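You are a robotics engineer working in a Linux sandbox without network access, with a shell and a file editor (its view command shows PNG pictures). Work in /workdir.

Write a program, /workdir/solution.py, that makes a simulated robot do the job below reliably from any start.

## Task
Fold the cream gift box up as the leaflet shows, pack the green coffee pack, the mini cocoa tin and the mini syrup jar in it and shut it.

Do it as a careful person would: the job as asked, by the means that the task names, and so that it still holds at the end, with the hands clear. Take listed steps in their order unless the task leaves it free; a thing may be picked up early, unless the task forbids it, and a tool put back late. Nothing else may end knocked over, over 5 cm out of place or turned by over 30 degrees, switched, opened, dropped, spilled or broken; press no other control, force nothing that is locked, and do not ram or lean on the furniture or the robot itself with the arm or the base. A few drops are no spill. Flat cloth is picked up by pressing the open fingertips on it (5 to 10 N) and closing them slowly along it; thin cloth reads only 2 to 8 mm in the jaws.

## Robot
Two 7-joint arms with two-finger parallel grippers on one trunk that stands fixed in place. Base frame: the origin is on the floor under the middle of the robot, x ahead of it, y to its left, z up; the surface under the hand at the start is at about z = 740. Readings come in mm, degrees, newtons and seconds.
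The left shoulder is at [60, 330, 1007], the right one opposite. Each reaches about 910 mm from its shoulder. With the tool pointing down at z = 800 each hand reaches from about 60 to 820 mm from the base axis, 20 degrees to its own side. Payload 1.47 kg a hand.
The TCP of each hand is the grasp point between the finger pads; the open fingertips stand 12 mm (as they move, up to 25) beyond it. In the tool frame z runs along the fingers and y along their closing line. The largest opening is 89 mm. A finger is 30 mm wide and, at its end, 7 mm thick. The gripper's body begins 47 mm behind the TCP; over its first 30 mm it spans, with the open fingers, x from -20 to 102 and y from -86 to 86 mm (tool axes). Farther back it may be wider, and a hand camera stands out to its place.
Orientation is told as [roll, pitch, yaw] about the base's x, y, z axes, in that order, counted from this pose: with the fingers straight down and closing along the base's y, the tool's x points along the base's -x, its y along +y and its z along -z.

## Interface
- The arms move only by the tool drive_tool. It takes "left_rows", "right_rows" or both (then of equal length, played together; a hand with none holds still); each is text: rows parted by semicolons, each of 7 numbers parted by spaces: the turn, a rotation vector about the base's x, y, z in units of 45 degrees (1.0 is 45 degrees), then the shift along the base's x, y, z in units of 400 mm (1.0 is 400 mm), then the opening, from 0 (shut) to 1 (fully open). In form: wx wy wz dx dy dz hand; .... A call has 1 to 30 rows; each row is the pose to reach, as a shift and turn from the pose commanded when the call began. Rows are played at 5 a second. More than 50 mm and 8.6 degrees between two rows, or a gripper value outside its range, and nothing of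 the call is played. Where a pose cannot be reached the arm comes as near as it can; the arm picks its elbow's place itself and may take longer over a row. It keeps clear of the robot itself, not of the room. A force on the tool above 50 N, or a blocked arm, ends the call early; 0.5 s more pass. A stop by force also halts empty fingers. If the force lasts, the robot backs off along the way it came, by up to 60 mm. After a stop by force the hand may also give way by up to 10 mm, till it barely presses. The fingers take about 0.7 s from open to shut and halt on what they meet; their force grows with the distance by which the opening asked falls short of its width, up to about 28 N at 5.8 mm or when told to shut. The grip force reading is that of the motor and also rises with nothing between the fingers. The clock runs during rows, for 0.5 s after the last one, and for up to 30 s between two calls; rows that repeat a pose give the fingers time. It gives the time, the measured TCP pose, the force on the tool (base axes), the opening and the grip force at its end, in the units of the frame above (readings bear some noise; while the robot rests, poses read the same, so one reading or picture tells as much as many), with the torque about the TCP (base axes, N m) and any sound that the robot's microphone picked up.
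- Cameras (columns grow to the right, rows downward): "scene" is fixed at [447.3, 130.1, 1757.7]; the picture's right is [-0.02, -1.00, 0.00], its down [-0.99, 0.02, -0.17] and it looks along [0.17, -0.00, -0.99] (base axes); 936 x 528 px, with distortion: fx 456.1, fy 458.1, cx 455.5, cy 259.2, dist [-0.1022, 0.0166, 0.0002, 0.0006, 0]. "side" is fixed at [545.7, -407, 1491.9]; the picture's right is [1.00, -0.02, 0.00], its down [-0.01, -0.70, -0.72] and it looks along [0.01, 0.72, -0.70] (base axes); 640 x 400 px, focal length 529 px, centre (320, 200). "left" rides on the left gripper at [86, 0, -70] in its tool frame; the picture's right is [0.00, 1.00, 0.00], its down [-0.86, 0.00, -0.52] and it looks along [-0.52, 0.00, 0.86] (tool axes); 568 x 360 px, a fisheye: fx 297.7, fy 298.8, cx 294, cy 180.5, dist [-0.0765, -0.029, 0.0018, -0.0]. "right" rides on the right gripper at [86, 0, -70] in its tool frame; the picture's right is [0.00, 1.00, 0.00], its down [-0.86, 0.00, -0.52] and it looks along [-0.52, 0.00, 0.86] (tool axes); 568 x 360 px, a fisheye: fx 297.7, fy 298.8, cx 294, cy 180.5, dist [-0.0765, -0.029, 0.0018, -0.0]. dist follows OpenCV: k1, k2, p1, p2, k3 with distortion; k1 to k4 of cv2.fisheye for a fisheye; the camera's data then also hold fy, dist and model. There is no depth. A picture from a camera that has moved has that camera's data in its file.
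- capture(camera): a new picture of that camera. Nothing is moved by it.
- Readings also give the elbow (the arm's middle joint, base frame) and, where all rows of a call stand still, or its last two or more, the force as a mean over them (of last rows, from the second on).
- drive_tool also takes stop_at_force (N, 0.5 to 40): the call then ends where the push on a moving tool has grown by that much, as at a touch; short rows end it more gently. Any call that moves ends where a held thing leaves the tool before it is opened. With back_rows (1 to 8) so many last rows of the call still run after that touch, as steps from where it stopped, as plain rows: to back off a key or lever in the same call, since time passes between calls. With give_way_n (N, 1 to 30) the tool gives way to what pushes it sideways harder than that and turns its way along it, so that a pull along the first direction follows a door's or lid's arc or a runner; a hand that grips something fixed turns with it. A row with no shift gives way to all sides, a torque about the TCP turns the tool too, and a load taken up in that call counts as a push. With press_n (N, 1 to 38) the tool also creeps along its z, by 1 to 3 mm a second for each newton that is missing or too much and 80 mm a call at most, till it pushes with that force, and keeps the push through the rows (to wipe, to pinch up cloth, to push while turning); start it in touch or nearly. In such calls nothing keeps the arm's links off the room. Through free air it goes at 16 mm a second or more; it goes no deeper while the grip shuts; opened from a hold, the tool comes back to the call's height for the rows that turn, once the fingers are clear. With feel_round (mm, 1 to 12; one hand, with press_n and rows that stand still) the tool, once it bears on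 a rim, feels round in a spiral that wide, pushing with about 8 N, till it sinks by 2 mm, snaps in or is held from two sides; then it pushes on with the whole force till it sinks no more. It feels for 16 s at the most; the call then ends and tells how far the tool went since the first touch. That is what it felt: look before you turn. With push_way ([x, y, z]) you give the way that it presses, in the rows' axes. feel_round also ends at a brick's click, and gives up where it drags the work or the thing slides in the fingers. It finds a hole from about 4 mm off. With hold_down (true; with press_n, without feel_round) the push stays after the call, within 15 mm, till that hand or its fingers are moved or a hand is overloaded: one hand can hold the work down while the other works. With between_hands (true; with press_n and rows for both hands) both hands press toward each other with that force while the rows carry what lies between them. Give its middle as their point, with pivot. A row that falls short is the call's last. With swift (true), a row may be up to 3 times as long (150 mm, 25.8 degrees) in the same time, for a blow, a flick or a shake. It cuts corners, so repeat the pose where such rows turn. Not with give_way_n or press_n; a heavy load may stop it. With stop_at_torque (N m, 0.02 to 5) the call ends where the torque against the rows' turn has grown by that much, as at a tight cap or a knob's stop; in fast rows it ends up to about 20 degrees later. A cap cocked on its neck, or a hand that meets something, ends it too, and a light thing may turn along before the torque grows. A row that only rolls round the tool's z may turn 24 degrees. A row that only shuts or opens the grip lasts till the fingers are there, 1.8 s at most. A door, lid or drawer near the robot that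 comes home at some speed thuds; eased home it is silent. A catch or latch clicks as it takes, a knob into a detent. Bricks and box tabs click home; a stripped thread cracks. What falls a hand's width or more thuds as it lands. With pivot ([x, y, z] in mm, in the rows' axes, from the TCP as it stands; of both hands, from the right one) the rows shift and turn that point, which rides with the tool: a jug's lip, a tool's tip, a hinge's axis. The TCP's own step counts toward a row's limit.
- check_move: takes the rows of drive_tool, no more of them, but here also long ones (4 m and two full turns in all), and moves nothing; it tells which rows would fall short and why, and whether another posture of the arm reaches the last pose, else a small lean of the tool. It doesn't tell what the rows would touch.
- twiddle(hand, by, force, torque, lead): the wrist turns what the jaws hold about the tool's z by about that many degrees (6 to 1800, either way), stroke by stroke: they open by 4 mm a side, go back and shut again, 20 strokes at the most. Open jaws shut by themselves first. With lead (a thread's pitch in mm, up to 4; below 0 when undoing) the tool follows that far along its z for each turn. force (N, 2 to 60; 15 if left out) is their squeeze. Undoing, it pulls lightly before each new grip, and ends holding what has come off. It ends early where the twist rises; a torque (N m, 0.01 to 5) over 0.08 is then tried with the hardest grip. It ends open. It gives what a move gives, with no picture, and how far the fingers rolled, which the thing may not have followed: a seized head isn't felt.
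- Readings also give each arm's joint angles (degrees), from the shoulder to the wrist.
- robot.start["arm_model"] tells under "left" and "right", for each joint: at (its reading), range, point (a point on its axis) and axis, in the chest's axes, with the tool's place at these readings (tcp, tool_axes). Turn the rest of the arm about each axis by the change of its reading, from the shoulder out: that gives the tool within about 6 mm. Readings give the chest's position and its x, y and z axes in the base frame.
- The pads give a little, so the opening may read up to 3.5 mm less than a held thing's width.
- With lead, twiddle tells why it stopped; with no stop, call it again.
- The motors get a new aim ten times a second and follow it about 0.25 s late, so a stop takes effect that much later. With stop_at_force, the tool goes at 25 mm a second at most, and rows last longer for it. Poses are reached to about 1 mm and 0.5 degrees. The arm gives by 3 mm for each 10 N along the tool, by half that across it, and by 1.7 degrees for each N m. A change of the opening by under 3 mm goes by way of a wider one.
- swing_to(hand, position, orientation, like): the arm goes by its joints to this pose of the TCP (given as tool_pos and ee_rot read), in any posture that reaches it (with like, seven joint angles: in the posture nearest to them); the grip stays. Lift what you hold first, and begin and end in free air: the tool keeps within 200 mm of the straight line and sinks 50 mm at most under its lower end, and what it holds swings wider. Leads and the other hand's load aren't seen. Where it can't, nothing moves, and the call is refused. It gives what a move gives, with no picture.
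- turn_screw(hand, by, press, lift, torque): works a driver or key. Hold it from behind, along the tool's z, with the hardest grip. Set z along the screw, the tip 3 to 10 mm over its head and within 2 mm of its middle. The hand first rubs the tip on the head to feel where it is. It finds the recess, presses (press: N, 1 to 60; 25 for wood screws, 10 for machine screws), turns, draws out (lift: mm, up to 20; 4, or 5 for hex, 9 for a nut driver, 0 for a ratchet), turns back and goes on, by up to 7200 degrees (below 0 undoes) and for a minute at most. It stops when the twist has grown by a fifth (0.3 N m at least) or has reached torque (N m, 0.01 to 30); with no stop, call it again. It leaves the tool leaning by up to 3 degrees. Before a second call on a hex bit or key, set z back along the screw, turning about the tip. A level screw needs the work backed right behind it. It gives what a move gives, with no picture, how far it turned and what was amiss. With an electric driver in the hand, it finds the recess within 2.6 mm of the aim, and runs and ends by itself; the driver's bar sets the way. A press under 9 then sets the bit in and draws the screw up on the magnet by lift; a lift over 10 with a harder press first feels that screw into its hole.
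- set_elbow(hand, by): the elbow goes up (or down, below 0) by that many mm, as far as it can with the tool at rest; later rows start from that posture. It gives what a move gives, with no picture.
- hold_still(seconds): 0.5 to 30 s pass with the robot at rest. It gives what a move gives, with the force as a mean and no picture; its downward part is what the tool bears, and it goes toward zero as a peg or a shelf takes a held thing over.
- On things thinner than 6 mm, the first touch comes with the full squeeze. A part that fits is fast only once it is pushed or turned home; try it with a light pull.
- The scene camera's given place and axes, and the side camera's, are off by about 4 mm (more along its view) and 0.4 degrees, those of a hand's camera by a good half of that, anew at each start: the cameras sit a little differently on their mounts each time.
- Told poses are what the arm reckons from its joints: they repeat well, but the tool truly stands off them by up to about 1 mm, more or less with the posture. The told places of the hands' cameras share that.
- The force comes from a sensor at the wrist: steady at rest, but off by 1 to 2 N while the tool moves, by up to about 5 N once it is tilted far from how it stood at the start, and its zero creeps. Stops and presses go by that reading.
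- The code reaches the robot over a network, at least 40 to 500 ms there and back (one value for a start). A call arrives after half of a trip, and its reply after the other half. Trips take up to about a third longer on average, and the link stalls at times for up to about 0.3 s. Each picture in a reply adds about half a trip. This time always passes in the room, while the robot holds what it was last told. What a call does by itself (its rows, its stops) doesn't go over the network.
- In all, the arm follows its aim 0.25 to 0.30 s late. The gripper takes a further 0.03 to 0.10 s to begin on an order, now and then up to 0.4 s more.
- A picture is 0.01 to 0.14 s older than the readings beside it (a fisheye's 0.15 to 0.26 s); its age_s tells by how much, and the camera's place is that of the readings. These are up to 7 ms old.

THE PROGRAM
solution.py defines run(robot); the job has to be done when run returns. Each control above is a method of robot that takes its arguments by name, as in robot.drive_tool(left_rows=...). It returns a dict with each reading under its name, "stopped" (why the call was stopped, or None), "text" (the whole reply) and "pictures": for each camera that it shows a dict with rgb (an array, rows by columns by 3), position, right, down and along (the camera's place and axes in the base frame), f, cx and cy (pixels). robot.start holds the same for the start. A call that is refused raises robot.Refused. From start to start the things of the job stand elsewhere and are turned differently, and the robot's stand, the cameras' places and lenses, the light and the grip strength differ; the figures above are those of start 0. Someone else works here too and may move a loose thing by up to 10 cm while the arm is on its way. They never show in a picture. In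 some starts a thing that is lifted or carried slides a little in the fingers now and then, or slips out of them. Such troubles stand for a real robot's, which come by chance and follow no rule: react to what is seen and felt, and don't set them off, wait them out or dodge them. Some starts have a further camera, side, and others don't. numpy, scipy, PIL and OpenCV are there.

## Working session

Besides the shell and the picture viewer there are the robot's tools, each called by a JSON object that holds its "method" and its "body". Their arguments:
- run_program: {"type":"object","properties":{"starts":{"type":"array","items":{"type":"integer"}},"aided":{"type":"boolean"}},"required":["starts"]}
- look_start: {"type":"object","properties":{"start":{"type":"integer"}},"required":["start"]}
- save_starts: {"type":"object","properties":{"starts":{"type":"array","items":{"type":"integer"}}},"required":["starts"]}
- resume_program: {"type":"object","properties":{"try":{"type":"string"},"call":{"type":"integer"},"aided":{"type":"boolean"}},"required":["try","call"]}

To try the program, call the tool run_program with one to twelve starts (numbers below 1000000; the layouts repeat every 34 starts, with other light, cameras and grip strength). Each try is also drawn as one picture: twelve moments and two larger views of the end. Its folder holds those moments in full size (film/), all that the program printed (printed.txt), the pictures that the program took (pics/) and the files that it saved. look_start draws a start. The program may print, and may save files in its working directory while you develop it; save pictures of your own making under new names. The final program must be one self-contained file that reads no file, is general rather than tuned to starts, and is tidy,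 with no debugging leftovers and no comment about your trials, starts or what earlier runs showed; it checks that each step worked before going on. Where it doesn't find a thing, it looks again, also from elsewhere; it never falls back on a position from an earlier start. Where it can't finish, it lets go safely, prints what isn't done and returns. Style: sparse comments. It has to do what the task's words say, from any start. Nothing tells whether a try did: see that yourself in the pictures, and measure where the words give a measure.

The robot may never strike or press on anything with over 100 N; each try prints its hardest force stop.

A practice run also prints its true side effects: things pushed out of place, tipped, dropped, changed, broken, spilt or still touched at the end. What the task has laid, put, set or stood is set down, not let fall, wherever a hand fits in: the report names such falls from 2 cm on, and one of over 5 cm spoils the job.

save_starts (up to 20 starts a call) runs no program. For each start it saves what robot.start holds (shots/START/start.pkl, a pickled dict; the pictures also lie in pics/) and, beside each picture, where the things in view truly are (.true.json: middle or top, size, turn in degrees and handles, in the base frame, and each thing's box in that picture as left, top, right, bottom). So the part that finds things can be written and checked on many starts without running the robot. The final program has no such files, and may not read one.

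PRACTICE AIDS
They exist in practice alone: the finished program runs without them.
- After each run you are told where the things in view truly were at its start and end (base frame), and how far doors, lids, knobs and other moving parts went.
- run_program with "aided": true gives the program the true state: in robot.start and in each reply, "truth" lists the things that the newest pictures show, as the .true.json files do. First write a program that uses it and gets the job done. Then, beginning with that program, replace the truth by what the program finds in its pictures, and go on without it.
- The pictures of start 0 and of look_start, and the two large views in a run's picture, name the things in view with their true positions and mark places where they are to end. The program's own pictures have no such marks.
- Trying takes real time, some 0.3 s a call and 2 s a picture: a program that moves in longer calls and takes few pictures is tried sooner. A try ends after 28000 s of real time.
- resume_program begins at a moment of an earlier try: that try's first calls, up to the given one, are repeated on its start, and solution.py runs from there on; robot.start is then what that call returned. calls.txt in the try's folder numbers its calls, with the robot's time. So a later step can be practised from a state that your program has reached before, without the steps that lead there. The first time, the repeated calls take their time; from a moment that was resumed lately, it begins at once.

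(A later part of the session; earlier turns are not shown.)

```bash
cd /workdir; cat mk.sh; cat last.sh; cat dev/core.py
```

```text
#!/bin/bash
cd /workdir; cat dev/core.py dev/steps.py dev/shim.py - > solution.py; python3 -m py_compile solution.py
#!/bin/bash
cd /workdir/runs; d=$(ls | sort -n | tail -1); echo $d; cd $d; cut -c1-${W:-260} log.txt | tail -${N:-80}; tail -5 printed.txt
[ $# -gt 0 ] && python3 - "$@" <<'P'
import cv2,sys,numpy as np,os
ims=[]
for n in sys.argv[1:]:
    if not os.path.exists(n+'.png'): continue
    i=cv2.imread(n+'.png')
    if i.shape[0]==360: i=i[::-1,::-1]
    if i.shape[0]==528: i=i[100:400,230:710]
    i=cv2.resize(i,(640,400)).copy(); cv2.putText(i,n,(5,20),0,.7,(0,255,255),2); ims.append(i)
if not ims: sys.exit()
c=2 if len(ims)<=4 else 3
while len(ims)%c: ims.append(ims[0]*0)
cv2.imwrite('/workdir/tmp/a.png',np.vstack([np.hstack(ims[k:k+c]) for k in range(0,len(ims),c)]))
P
true
import cv2
import numpy as np
from scipy import ndimage, optimize
from scipy.spatial.transform import Rotation

X, Y, Z = np.eye(3)
DOWN = np.diag([-1., 1., -1.])
HANDS = ('left', 'right')
SIDE = {'left': 1, 'right': -1}
OTHER = {'left': 'right', 'right': 'left'}
TABLE = 740.
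SPAN = 88.7


class Trouble(Exception):
    pass


def unit(v):
    v = np.asarray(v, float)
    return v / np.linalg.norm(v)


def rot(axis, deg):
    return Rotation.from_rotvec(unit(axis) * np.radians(deg)).as_matrix()


def rotvec(R):
    return Rotation.from_matrix(R).as_rotvec()


def wrap(deg):
    return (deg + 180) % 360 - 180


def sin(deg):
    return np.sin(np.radians(deg))


def cos(deg):
    return np.cos(np.radians(deg))


def tool(fingers, camera):
    """Tool orientation from the way the fingers point and the side the camera is on."""
    z = unit(fingers)
    x = unit(camera - z * (camera @ z))
    return np.stack([x, np.cross(z, x), z], 1)


def tip(gap, x=0., y=0.):
    """A point level with the fingertips, in the tool frame."""
    return np.array([x, y, np.interp(gap / SPAN, [0, .25, .5, .75, 1], [23.7, 24.6, 23.3, 19, 11.7])])


class Frame:
    def __init__(self, o, R):
        self.o, self.R = np.asarray(o, float), R

    @staticmethod
    def flat(x, y, yaw):
        return Frame([x, y, TABLE], rot(Z, yaw))

    @property
    def yaw(self):
        return np.degrees(np.arctan2(self.R[1, 0], self.R[0, 0]))

    def out(self, p):
        return self.o + np.asarray(p, float) @ self.R.T

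    def into(self, p):
        return (np.asarray(p, float) - self.o) @ self.R

    def sub(self, p, R=np.eye(3)):
        return Frame(self.out(p), self.R @ R)

    def at(self, p, R, gap, point=None):
        """The pose (TCP, orientation, gap) that puts a point of the tool, by default its tip, at p."""
        R = self.R @ R
        return self.out(p) - R @ (tip(gap) if point is None else point), R, gap


WORLD = Frame(np.zeros(3), np.eye(3))


def shifted(pose, by, gap=None):
    return pose[0] + by, pose[1], pose[2] if gap is None else gap


def backed(pose, mm, gap=None):
    return shifted(pose, -mm * pose[1][:, 2], gap)


def between(a, b, k):
    turn = Rotation.from_rotvec(rotvec(b[1] @ a[1].T) * k).as_matrix()
    return a[0] + (b[0] - a[0]) * k, turn @ a[1], a[2] + (b[2] - a[2]) * k


def rows_needed(a, b, step, turn):
    return int(max(np.linalg.norm(b[0] - a[0]) / step, np.degrees(np.linalg.norm(rotvec(b[1] @ a[1].T))) / turn,
                   abs(b[2] - a[2]) / max(step, 4), 1e-3) - 1e-6) + 1


def dense(path, step, turn):
    out = []
    for a, b in zip(path, path[1:]):
        n = rows_needed(a, b, step, turn)
        out += [between(a, b, (k + 1) / n) for k in range(n)]
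    return out


class Arm:
    RADII = np.array([62, 60, 62, 58, 50, 50, 68, 58, 52, 54, 30, 22.])
    LINKS = 8

    def __init__(self, model, chest):
        self.axes = np.array([unit(a) for a in model['axis']])
        self.points = np.array(model['point']) + chest
        self.zero = np.array(model['at'])
        self.tcp = np.array(model['tcp']) + chest
        self.R = Rotation.from_matrix(np.array(model['tool_axes']).T).as_matrix()
        self.low, self.high = np.array(model['range']).T
        self.K = np.array([np.cross(np.eye(3), a) for a in self.axes])
        self.KK = self.K @ self.K

    def fk(self, q):
        d = (q - self.zero)[:, None, None]
        R, t, P, A = np.eye(3), np.zeros(3), [], []
        for a, p, Q in zip(self.axes, self.points, np.eye(3) + sin(d) * self.K + (1 - cos(d)) * self.KK):
            P.append(R @ p + t)
            A.append(R @ a)
            R = R @ Q
            t = P[-1] - R @ p
        return R @ self.tcp + t, R @ self.R, np.array(P), np.array(A)

    def ik(self, q, p, R, tries=12):
        """Least joint motion from q, as the rows are played. Gives the joints, the miss and the free direction."""
        for _ in range(tries):
            t, Q, P, A = self.fk(q)
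            D = R @ Q.T
            e = np.r_[(p - t) / 300, D[2, 1] - D[1, 2], D[0, 2] - D[2, 0], D[1, 0] - D[0, 1]] * [1, 1, 1, .5, .5, .5]
            J = np.vstack([np.cross(A, t - P).T / 300, A.T])
            if np.abs(e).max() < 2e-3:
                break
            d = J.T @ np.linalg.solve(J @ J.T + 1e-4 * np.eye(6), e)
            q = q + np.degrees(d * min(1, .3 / np.abs(d).max()))
        return q, np.abs(e).max() * 300, J

    def postures(self, p, R):
        """Postures that reach a pose: elbow up, then swung round to either side."""
        sign = np.sign(self.axes[0, 2])
        w = p - R[:, 2] * 247 - self.points[0]
        q = np.array([sign * np.degrees(np.arctan2(w[1], w[0])), 20, 0, 100, 0, 60, 0])
        for pose in dense([(*self.fk(q)[:2], 0), (p, R, 0)], 60, 20):
            q, miss, J = self.ik(q, *pose[:2])
        found = [q]
        for way in (1, -1):
            q, last = found[0], way * np.array([1., 0, -1, 0, 0, 0, 0])
            for k in range(10):
                free = np.linalg.svd(self.ik(q, p, R)[2])[2][-1]
                last = free * np.sign(free @ last)
                q = self.ik(q + 14 * last, p, R)[0]
                found += [q] * (k % 2)
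        return [wrap(q) for q in found] if miss < 2 else []

    def spheres(self, q):
        t, R, P, A = self.fk(q)
        fore = P[5] + A[4] * ((P[3] - P[5]) @ A[4])
        return np.array([P[1] + (P[3] - P[1]) * .35, P[1] + (P[3] - P[1]) * .7, P[3], fore + (P[5] - fore) * .2,
                         fore + (P[5] - fore) * .45, fore + (P[5] - fore) * .7, P[5], t - 235 * R[:, 2],
                         t - 150 * R[:, 2], t - 80 * R[:, 2], t + R @ [86, 0, -70], t - 5 * R[:, 2]])


class Rig:
    def __init__(self, robot):
        self.robot, self.reply = robot, robot.start
        chest = np.array(robot.start['chest position'])
        self.arm = {h: Arm(robot.start['arm_model'][h], chest) for h in HANDS}
        self.cmd = {h: (*self.pose(h), min(self.gap(h), SPAN)) for h in HANDS}
        self.wall, self.leaflet = 480., 650.

    def pose(self, h):
        R = Rotation.from_euler('xyz', self.reply[h + '_ee_rot'], degrees=True).as_matrix() @ DOWN
        return np.array(self.reply[h + '_tool_pos'], float), R

    def point(self, h, point):
        p, R = self.pose(h)
        return p + R @ point

    def gap(self, h):
        return self.reply[h + '_finger_gap']

    def force(self, h):
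        return np.array(self.reply[h + '_force'], float)

    def joints(self, h):
        return np.array(self.reply[h + '_joint angles'], float)

    def play(self, paths, step=45., turn=8., **options):
        """Moves one hand, or both in step, through lists of poses."""
        paths = {h: [self.cmd[h]] + list(path) for h, path in paths.items()}
        rows = {h: [] for h in paths}
        for i in range(max(map(len, paths.values())) - 1):
            legs = {h: (p[min(i, len(p) - 1)], p[min(i + 1, len(p) - 1)]) for h, p in paths.items()}
            n = max(rows_needed(*leg, step, turn) for leg in legs.values())
            for h, leg in legs.items():
                rows[h] += [between(*leg, (k + 1) / n) for k in range(n)]
        for i in range(0, len(rows[h]), 30):
            part = {h: r[i:i + 30] for h, r in rows.items()}
            self.reply = self.robot.drive_tool(**{h + '_rows': self.text(h, r) for h, r in part.items()}, **options)
            stopped = self.reply['stopped']
            for h, r in part.items():
                self.cmd[h] = (*self.pose(h), r[-1][2]) if stopped or options else r[-1]
            if stopped and not options:
                raise Trouble('a move was stopped: ' + stopped)
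            if stopped:
                return True
            for h in part:
                if np.linalg.norm(self.pose(h)[0] - self.cmd[h][0]) > 22:
                    self.cmd[h] = (*self.pose(h), self.cmd[h][2])
                    raise Trouble('the %s hand fell short' % h)
        return False

    def text(self, h, rows):
        p0, R0, _ = self.cmd[h]
        return ';'.join(' '.join('%.5f' % v for v in (*np.degrees(rotvec(R @ R0.T)) / 45, *(p - p0) / 400,
                                                      np.clip(gap / SPAN, 0, 1))) for p, R, gap in rows)

    def go(self, h, *path, **options):
        return self.play({h: path}, **options)

    def move(self, h, by, **options):
        return self.go(h, shifted(self.cmd[h], by), **options)

    def grip(self, h, gap):
        self.cmd[h] = shifted(self.cmd[h], 0, gap)
        self.go(h, self.cmd[h])
        return self.gap(h)

    def feel(self, h, way, force, far, step):
        """Steps along a direction until the push, read at rest, has grown by force."""
        rest = self.force(h)
        for _ in range(int(far / step) + 1):
            self.move(h, way * step)
            push = (rest - self.force(h)) @ way
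            if push >= force:
                return push
        return None

    def press(self, h, force):
        """Bears down on what lies just under the hand, with no sideways load."""
        rest = self.force(h)
        if self.feel(h, -Z, 3, 12, 2.) is None:
            raise Trouble('nothing to press on')
        for _ in range(5):
            f = self.force(h) - rest
            if abs(f[2] - force) < 3.5 and np.hypot(*f[:2]) < 3:
                break
            self.move(h, np.clip([f[0] / 2.2, f[1] / 2.2, (f[2] - force) / 2.6], -5, 5), step=2.5)

    def room(self, h, q, others):
        """The least clearance (mm) of a posture from joint limits, the wall, the table, the leaflet and the other arm."""
        arm = self.arm[h]
        c, r, n = arm.spheres(q), arm.RADII, arm.LINKS
        apart = np.linalg.norm(c[:, None] - others[None], axis=2) - r[:, None] - r[None]
        apart[n:, n:] += 35
        leaflet = np.maximum(self.leaflet + .4 * (c[:, 2] - TABLE) - c[:, 0], c[:, 2] - TABLE - 230) - r
        return min(3 * np.minimum(q - arm.low, arm.high - q).min(), self.wall - (c[:, 1] + r).max(),
                   (c[:n, 2] - r[:n]).min() - TABLE, leaflet.min() + 25, apart.min())

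    def rehearse(self, h, q, path, others, floor=-np.inf):
        """The least clearance along a path of poses played from a posture, and the posture at its end."""
        least = np.inf
        for pose in dense(path, 60, 15):
            q, miss, _ = self.arm[h].ik(q, *pose[:2])
            least = min(least, self.room(h, q, others) if miss < 2 else -500)
            if least < max(floor, -499):
                break
        return least, q

    def best_posture(self, h, path, others):
        best = (-np.inf, -np.inf, None)
        for q in self.arm[h].postures(*path[0][:2]):
            cost = .08 * np.abs(q - self.joints(h))[:6].max()
            least = min(self.room(h, q, others), self.rehearse(h, q, path, others, best[0] + cost)[0])
            best = max(best, (min(least, 60) - cost, least, q), key=lambda b: b[0])
        return best[1:]

    def high(self, h, pose):
        """A pose of the same orientation above everything on the table, on the hand's own side."""
        wrist = pose[0] - 200 * pose[1][:, 2]
        wrist[0] = np.clip(wrist[0], 280, 430)
        wrist[1] = np.clip(wrist[1], 170, min(330, self.wall - 190)) if h == 'left' else np.clip(wrist[1], -380, -130)
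        p = wrist + 200 * pose[1][:, 2]
        p[2] = max(p[2], TABLE + 240)
        return p, pose[1], pose[2]

    def arch(self, h, a, b, clear):
        """From one pose over to another, no lower than a given height above the table."""
        def up(pose):
            return shifted(pose, Z * max(0, TABLE + clear - pose[0][2]))
        return [up(a), up(b), b]

    def enter(self, h, path, clear=150):
        """Brings the hand to the first pose of a path, in a posture that suits the whole path."""
        others = self.arm[OTHER[h]].spheres(self.joints(OTHER[h]))
        now = self.cmd[h]
        direct = self.arch(h, now, path[0], clear)
        least, _ = self.rehearse(h, self.joints(h), [now] + direct + path[1:], others)
        if least < 30:
            start, end = self.high(h, now), self.high(h, path[0])
            way_in = self.arch(h, end, path[0], clear)
            swung, q = self.best_posture(h, way_in + path[1:], others)
            if swung > least + 5:
                self.go(h, *self.arch(h, now, start, clear))
                self.swing(h, end, q)
                direct, least = way_in, swung
        if least < -25:
            raise Trouble('the %s arm has no room for its next move' % h)
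        self.go(h, *direct)

    def swing(self, h, pose, q):
        angles = Rotation.from_matrix(pose[1] @ DOWN.T).as_euler('xyz', degrees=True)
        self.reply = self.robot.swing_to(hand=h, position=pose[0].tolist(), orientation=angles.tolist(), like=q.tolist())
        self.cmd[h] = (pose[0], pose[1], self.cmd[h][2])
        if self.reply['stopped']:
            self.cmd[h] = (*self.pose(h), self.cmd[h][2])
            raise Trouble('a swing was stopped: ' + self.reply['stopped'])

    def look(self, camera):
        return self.robot.capture(camera=camera)['pictures'][camera]
```

```bash
cd /workdir; cat dev/steps.py; cat dev/shim.py; tail -60 solution.py; ls; ls runs 2>/dev/null | tail -5
```

```text
# The blank, in the frame of its base: x toward the lid, y to the left. Hinges lie at half the card's thickness.
CARD, HALF_DEPTH, HALF_WIDTH, HEIGHT = 2.6, 51.4, 93.2, 51.1
EAR_HINGE, FLAP, LID, TUCK, WING_HINGE = 90., 108.3, 99.7, 45., 82.


def lowest(R, gap):
    """How far the lowest fingertip corner lies below the tip's middle."""
    return -min((R @ [x, y, 0])[2] for x in (-15, 15) for y in (-gap / 2 - 6, gap / 2 + 6))


def pin_pose(box, x, y, R):
    return box.at([x, y, CARD + 4 + lowest(R, 0)], R, 0)


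class Lift:
    """Gets the fingers' narrow sides under the free edge of a flap that lies flat, and raises it.

    One finger drags the edge up by friction, the other stays on the table and then takes it over."""

    def __init__(self, edge, length, gap, camera=-1, first=1, lean=25.):
        self.edge, self.length, self.gap, self.camera, self.first, self.lean = edge, length, gap, camera, first, lean
        self.offset = gap / 2 + 3
        self.level = 0.

    def pose(self, finger, x, z=None, lean=0., yaw=0., roll=0.):
        R = rot(Y, -lean) @ rot(Z, yaw * self.first) @ rot(X, roll * self.first) @ tool(-Z, self.camera * X)
        y = finger * self.first * self.offset
        corner = tip(self.gap, 15 * self.camera, -y * self.camera)
        floor = self.level + lowest(R, self.gap) + (R @ (corner - tip(self.gap)))[2]
        return self.edge.at([x, y, floor if z is None else max(z, floor)], R, self.gap, corner)

    def approach(self):
        return [self.pose(1, -7, 45, yaw=-4), self.pose(1, -7, 3, yaw=-4, roll=-.7)]

    def swap(self, x):
        return [self.pose(1, x + .5 * k / 3, yaw=-4, roll=7.5 * k / 3) for k in (1, 2, 3)] + [
            self.pose(1, x + .5, roll=7.5), self.pose(-1, x + .5, yaw=6, roll=7.5)]

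    def arc(self, x, until):
        path = []
        for a in [a for a in (7, 10, 14, 19, 25, 32, 40, 50, 60, 70, 80, 90) if a < until] + [until]:
            lean = np.interp(a, [4, 25, 60, 90], [0, self.lean, self.lean, min(self.lean, 10)])
            under, fade = np.interp(a, [10, 30, 60], [3, 5, 12]), max(0, 1 - a / 40)
            path.append(self.pose(-1, x * (.4 + .6 * fade) + self.length * (1 - cos(a)) + under * sin(lean),
                                  self.level + self.length * sin(a) - under * cos(lean), lean, 6 * fade, 7.5 * fade))
        return path

    def path(self, until):
        return self.approach() + self.arc(5, until)[1::3]

    def run(self, rig, h, push, until):
        rig.go(h, *self.approach())
        rest, start = rig.force(h), rig.cmd[h][0]
        touch = rig.feel(h, -Z, 1., 7, .8)
        if touch is None:
            raise Trouble('no table beside the flap')
        self.level = 3 - start[2] + rig.cmd[h][0][2] + touch / 3 + .3
        for x in np.arange(-1, 22, 1.5):
            rig.go(h, self.pose(1, x, yaw=-4, roll=-.7), step=2.5)
            f = self.edge.R.T @ (rig.force(h) - rest)
            if -f[0] - .4 * max(f[2], 0) > push:
                break
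        else:
            raise Trouble('the edge of the flap was not felt')
        rig.go(h, *self.swap(x), turn=3)
        rig.go(h, *self.arc(x + .5, until), step=9, turn=5)


def front_grip(box, y, angle, camera, gap, roll=0.):
    """Fingers astride the front wall, which stands at the given angle."""
    wall = box.sub([-HALF_DEPTH, y, CARD / 2], rot(Y, angle - 90))
    R = rot(X, roll) @ tool(-Z, camera * Y)
    return wall.at([0, 0, 13 + lowest(R, 0)], R, gap)


# ---- dev shim ----
import builtins, json, time
np.set_printoptions(precision=1,suppress=True,linewidth=200)
_log=open('log.txt','w')
def print(*a): builtins.print(*a,file=_log,flush=True)
MODEL={'left': {'at': [-66.89, -62.67, 31.98, 135.38, 28.77, 101.67, 135.32], 'range': [[-175.0, 175.0], [-116.0, 118.0], [-175.0, 175.0], [-3.0, 181.0], [-175.0, 175.0], [-95.0, 178.0], [-175.0, 175.0]], 'point': [[60.0, 330.0, 0.0], [60.0, 330.0, 0.0], [-42.2, 90.6, 134.5], [-8.6, 98.5, 174.1], [246.7, 297.7, 310.0], [246.7, 297.7, 310.0], [301.0, 350.9, 213.0]], 'axis': [[0.0, 0.0, -1.0], [-0.9198, 0.3925, 0.0], [0.3487, 0.8171, -0.4592], [-0.6847, 0.5566, 0.4705], [-0.6977, -0.6872, -0.2025], [-0.7016, 0.7126, -0.001], [-0.0009, 0.0006, 1.0]], 'slides': [False, False, False, False, False, False, False], 'tcp': [301.1, 350.8, 63.2], 'tool_axes': [[-1.0, 0.0021, -0.0009], [0.0021, 1.0, -0.0006], [0.0009, -0.0006, -1.0]]}, 'right': {'at': [36.18, 12.6, 6.88, 90.8, -1.54, 76.71, -136.75], 'range': [[-175.0, 175.0], [-116.0, 118.0], [-175.0, 175.0], [-3.0, 181.0], [-175.0, 175.0], [-95.0, 178.0], [-175.0, 175.0]], 'point': [[60.0, -330.0, 0.0], [60.0, -330.0, 0.0], [111.6, -292.3, 285.9], [148.9, -257.2, 274.6], [406.1, -18.1, 271.1], [406.1, -18.1, 271.1], [461.5, 34.0, 174.1]], 'axis': [[0.0, 0.0, 1.0], [-0.5903, 0.8072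, 0.0], [0.1761, 0.1288, 0.9759], [-0.6804, 0.7323, 0.0261], [0.7088, 0.6668, -0.2302], [-0.6852, 0.7284, -0.0001], [-0.0001, -0.0003, -1.0]], 'slides': [False, False, False, False, False, False, False], 'tcp': [461.4, 33.9, 24.3], 'tool_axes': [[-1.0, -0.0001, 0.0001], [-0.0001, 1.0, -0.0003], [-0.0001, -0.0003, -1.0]]}}
TRUTH={}; FRESH={}
class Spy:
    def __init__(s,robot):
        s.r=robot; s.start=dict(robot.start); s.start.setdefault('arm_model',MODEL); s.Refused=robot.Refused; s.n=0; s.t=s.start.get('t',0); s.note(s.start)
    def note(s,r):
        s.t=r.get('t',s.t)
        if r.get('truth'):
            FRESH.clear()
            for t in r['truth']: k=t['name'].replace('cream gift box ',''); TRUTH[k]=FRESH[k]=t
        odd={k:v for k,v in r.items() if k not in('text','truth','pictures','t','stopped','arm_model') and not k.startswith(('left_','right_','chest','stops so far','stopped')) and 'joints allow' not in k}
        if odd or r.get('stopped'): print('   ! call',s.n,(r.get('stopped') or '')[:90],str(odd)[:200])
    def __getattr__(s,name):
        def f(**kw):
            s.n+=1; r=getattr(s.r,name)(**kw); s.note(r)
            if name=='swing_to': print('   swing',kw['hand'],np.array(kw['like']).round(),np.array(r[kw['hand']+'_joint angles']).round(),r['t'])
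            return r
        return f
PIV={'front wall':(-51.4,0),'back wall':(51.4,0),'left outer wall':(0,93.2),'right outer wall':(0,-93.2),'cream gift box':(0,0)}
def truebox():
    t=TRUTH['cream gift box']; P=[];Q=[]
    for k,uv in PIV.items():
        if k in FRESH: P.append(uv); Q.append(FRESH[k].get('pivot',FRESH[k]['centre'])[:2])
    yaw=t['yaw']+90
    if len(P)<3: return Frame.flat(*t['centre'][:2],yaw)
    P=np.array(P,float);Q=np.array(Q,float); p=P-P.mean(0); q=Q-Q.mean(0)
    y2=np.degrees(np.arctan2((p[:,0]*q[:,1]-p[:,1]*q[:,0]).sum(),(p*q).sum())); yaw=yaw+np.clip(wrap(y2-yaw),-.5,.5)*.7
    return Frame.flat(*(Q.mean(0)-rot(Z,yaw)[:2,:2]@P.mean(0)),yaw)
SHORT={'front wall':'F','back wall':'B','lid':'lid','tuck flap':'tuck'}
for s_,S_ in(('left','L'),('right','R')): SHORT.update({s_+' front ear':S_+'fe',s_+' back ear':S_+'be',s_+' outer wall':S_+'o',s_+' wall top':S_+'t',s_+' inner wall':S_+'i',s_+' lid wing':S_+'w'})
def st(rig,tag,h=None,B=None):
    t=TRUTH.get('cream gift box')
    s='%s c%d t%.0f '%(tag,rig.robot.n,rig.robot.t)
    if h: s+='F%s gap%.1f '%(rig.force(h) if B is None else B.R.T@rig.force(h),rig.gap(h))
    if t: s+=' '.join('%s%s%.0f'%(v,'=' if k in FRESH else '~',TRUTH[k]['now']) for k,v in SHORT.items() if k in TRUTH and abs(TRUTH[k]['now'])>1.5)+' box%s %.0f t%s'%([int(c) for c in t['centre']],wrap(t['yaw']+90),t['tilt'])
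    print(s)
def snap(rig,c,name):
    p=rig.look(c); cv2.imwrite(name+'.png',p['rgb'][...,::-1]); json.dump({k:(v.tolist() if hasattr(v,'tolist') else v) for k,v in p.items() if k!='rgb'},open(name+'.json','w')); return p
import builtins, json, time
np.set_printoptions(precision=1,suppress=True,linewidth=200)
_log=open('log.txt','w')
def print(*a): builtins.print(*a,file=_log,flush=True)
MODEL={'left': {'at': [-66.89, -62.67, 31.98, 135.38, 28.77, 101.67, 135.32], 'range': [[-175.0, 175.0], [-116.0, 118.0], [-175.0, 175.0], [-3.0, 181.0], [-175.0, 175.0], [-95.0, 178.0], [-175.0, 175.0]], 'point': [[60.0, 330.0, 0.0], [60.0, 330.0, 0.0], [-42.2, 90.6, 134.5], [-8.6, 98.5, 174.1], [246.7, 297.7, 310.0], [246.7, 297.7, 310.0], [301.0, 350.9, 213.0]], 'axis': [[0.0, 0.0, -1.0], [-0.9198, 0.3925, 0.0], [0.3487, 0.8171, -0.4592], [-0.6847, 0.5566, 0.4705], [-0.6977, -0.6872, -0.2025], [-0.7016, 0.7126, -0.001], [-0.0009, 0.0006, 1.0]], 'slides': [False, False, False, False, False, False, False], 'tcp': [301.1, 350.8, 63.2], 'tool_axes': [[-1.0, 0.0021, -0.0009], [0.0021, 1.0, -0.0006], [0.0009, -0.0006, -1.0]]}, 'right': {'at': [36.18, 12.6, 6.88, 90.8, -1.54, 76.71, -136.75], 'range': [[-175.0, 175.0], [-116.0, 118.0], [-175.0, 175.0], [-3.0, 181.0], [-175.0, 175.0], [-95.0, 178.0], [-175.0, 175.0]], 'point': [[60.0, -330.0, 0.0], [60.0, -330.0, 0.0], [111.6, -292.3, 285.9], [148.9, -257.2, 274.6], [406.1, -18.1, 271.1], [406.1, -18.1, 271.1], [461.5, 34.0, 174.1]], 'axis': [[0.0, 0.0, 1.0], [-0.5903, 0.8072, 0.0], [0.1761, 0.1288, 0.9759], [-0.6804, 0.7323, 0.0261], [0.7088, 0.6668, -0.2302], [-0.6852, 0.7284, -0.0001], [-0.0001, -0.0003, -1.0]], 'slides': [False, False, False, False, False, False, False], 'tcp': [461.4, 33.9, 24.3], 'tool_axes': [[-1.0, -0.0001, 0.0001],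 [-0.0001, 1.0, -0.0003], [-0.0001, -0.0003, -1.0]]}}
TRUTH={}; FRESH={}
class Spy:
    def __init__(s,robot):
        s.r=robot; s.start=dict(robot.start); s.start.setdefault('arm_model',MODEL); s.Refused=robot.Refused; s.n=0; s.t=s.start.get('t',0); s.note(s.start)
    def note(s,r):
        s.t=r.get('t',s.t)
        if r.get('truth'):
            FRESH.clear()
            for t in r['truth']: k=t['name'].replace('cream gift box ',''); TRUTH[k]=FRESH[k]=t
        odd={k:v for k,v in r.items() if k not in('text','truth','pictures','t','stopped','arm_model') and not k.startswith(('left_','right_','chest','stops so far','stopped')) and 'joints allow' not in k}
        if odd or r.get('stopped'): print('   ! call',s.n,(r.get('stopped') or '')[:90],str(odd)[:200])
    def __getattr__(s,name):
        def f(**kw):
            s.n+=1; r=getattr(s.r,name)(**kw); s.note(r)
            if name=='swing_to': print('   swing',kw['hand'],np.array(kw['like']).round(),np.array(r[kw['hand']+'_joint angles']).round(),r['t'])
            return r
        return f
PIV={'front wall':(-51.4,0),'back wall':(51.4,0),'left outer wall':(0,93.2),'right outer wall':(0,-93.2),'cream gift box':(0,0)}
def truebox():
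    t=TRUTH['cream gift box']; P=[];Q=[]
    for k,uv in PIV.items():
        if k in FRESH: P.append(uv); Q.append(FRESH[k].get('pivot',FRESH[k]['centre'])[:2])
    yaw=t['yaw']+90
    if len(P)<3: return Frame.flat(*t['centre'][:2],yaw)
    P=np.array(P,float);Q=np.array(Q,float); p=P-P.mean(0); q=Q-Q.mean(0)
    y2=np.degrees(np.arctan2((p[:,0]*q[:,1]-p[:,1]*q[:,0]).sum(),(p*q).sum())); yaw=yaw+np.clip(wrap(y2-yaw),-.5,.5)*.7
    return Frame.flat(*(Q.mean(0)-rot(Z,yaw)[:2,:2]@P.mean(0)),yaw)
SHORT={'front wall':'F','back wall':'B','lid':'lid','tuck flap':'tuck'}
for s_,S_ in(('left','L'),('right','R')): SHORT.update({s_+' front ear':S_+'fe',s_+' back ear':S_+'be',s_+' outer wall':S_+'o',s_+' wall top':S_+'t',s_+' inner wall':S_+'i',s_+' lid wing':S_+'w'})
def st(rig,tag,h=None,B=None):
    t=TRUTH.get('cream gift box')
    s='%s c%d t%.0f '%(tag,rig.robot.n,rig.robot.t)
    if h: s+='F%s gap%.1f '%(rig.force(h) if B is None else B.R.T@rig.force(h),rig.gap(h))
    if t: s+=' '.join('%s%s%.0f'%(v,'=' if k in FRESH else '~',TRUTH[k]['now']) for k,v in SHORT.items() if k in TRUTH and abs(TRUTH[k]['now'])>1.5)+' box%s %.0f t%s'%([int(c) for c in t['centre']],wrap(t['yaw']+90),t['tilt'])
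    print(s)
def snap(rig,c,name):
    p=rig.look(c); cv2.imwrite(name+'.png',p['rgb'][...,::-1]); json.dump({k:(v.tolist() if hasattr(v,'tolist') else v) for k,v in p.items() if k!='rgb'},open(name+'.json','w')); return p
def run(robot):
    rig=Rig(Spy(robot)); rig.wall,rig.leaflet=500,800
    B=truebox(); t0=time.process_time()
    p=WORLD.at([560,-230,790],DOWN,0); rig.enter('right',[p]); rig.go('right',shifted(p,-Z*90),step=3,stop_at_force=5); print('brown',rig.point('right',tip(0))); rig.move('right',Z*60)
    lift=Lift(B.sub([-102.4,-36,0]),51,26)
    rig.enter('right',lift.path(80)); st(rig,'entered')
    pin=pin_pose(B,10,10,rot(X,-35)@tool(-Z,Y))
    rig.enter('left',[backed(pin,60),pin]); rig.go('left',pin); rig.press('left',30); st(rig,'pin','left')
    lift.run(rig,'right',7,85); st(rig,'lifted','right')
    rig.go('right',lift.pose(-1,10,45,20),lift.pose(-1,-15,70,20)); st(rig,'rest')
    B=truebox()
    path=[backed(front_grip(B,-60,45,-1,40),60),front_grip(B,-60,45,-1,40),front_grip(B,-60,90,-1,0)]
    rig.enter('right',path,clear=110); rig.go('right',path[1]); print(rig.grip('right',0)); st(rig,'pinch','right')
    rig.go('left',backed(rig.cmd['left'],15),step=5); rig.go('left',backed(rig.cmd['left'],100))
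    rig.go('right',*[front_grip(B,-60,a,-1,0) for a in(60,75,90)],turn=5); st(rig,'upright','right')
    G=Frame.flat(375+90,-156+140,0)
    rig.go('right',front_grip(G,-60,90,-1,0),step=15); st(rig,'carried','right')
    snap(rig,'right','a'); snap(rig,'scene','b'); print(time.process_time()-t0)
__pycache__
dev
last.sh
mk.sh
pics
runs
shots
solution.py
start0
tmp
020_start0
021_start0
022_start0
023_start0
024_start0
```

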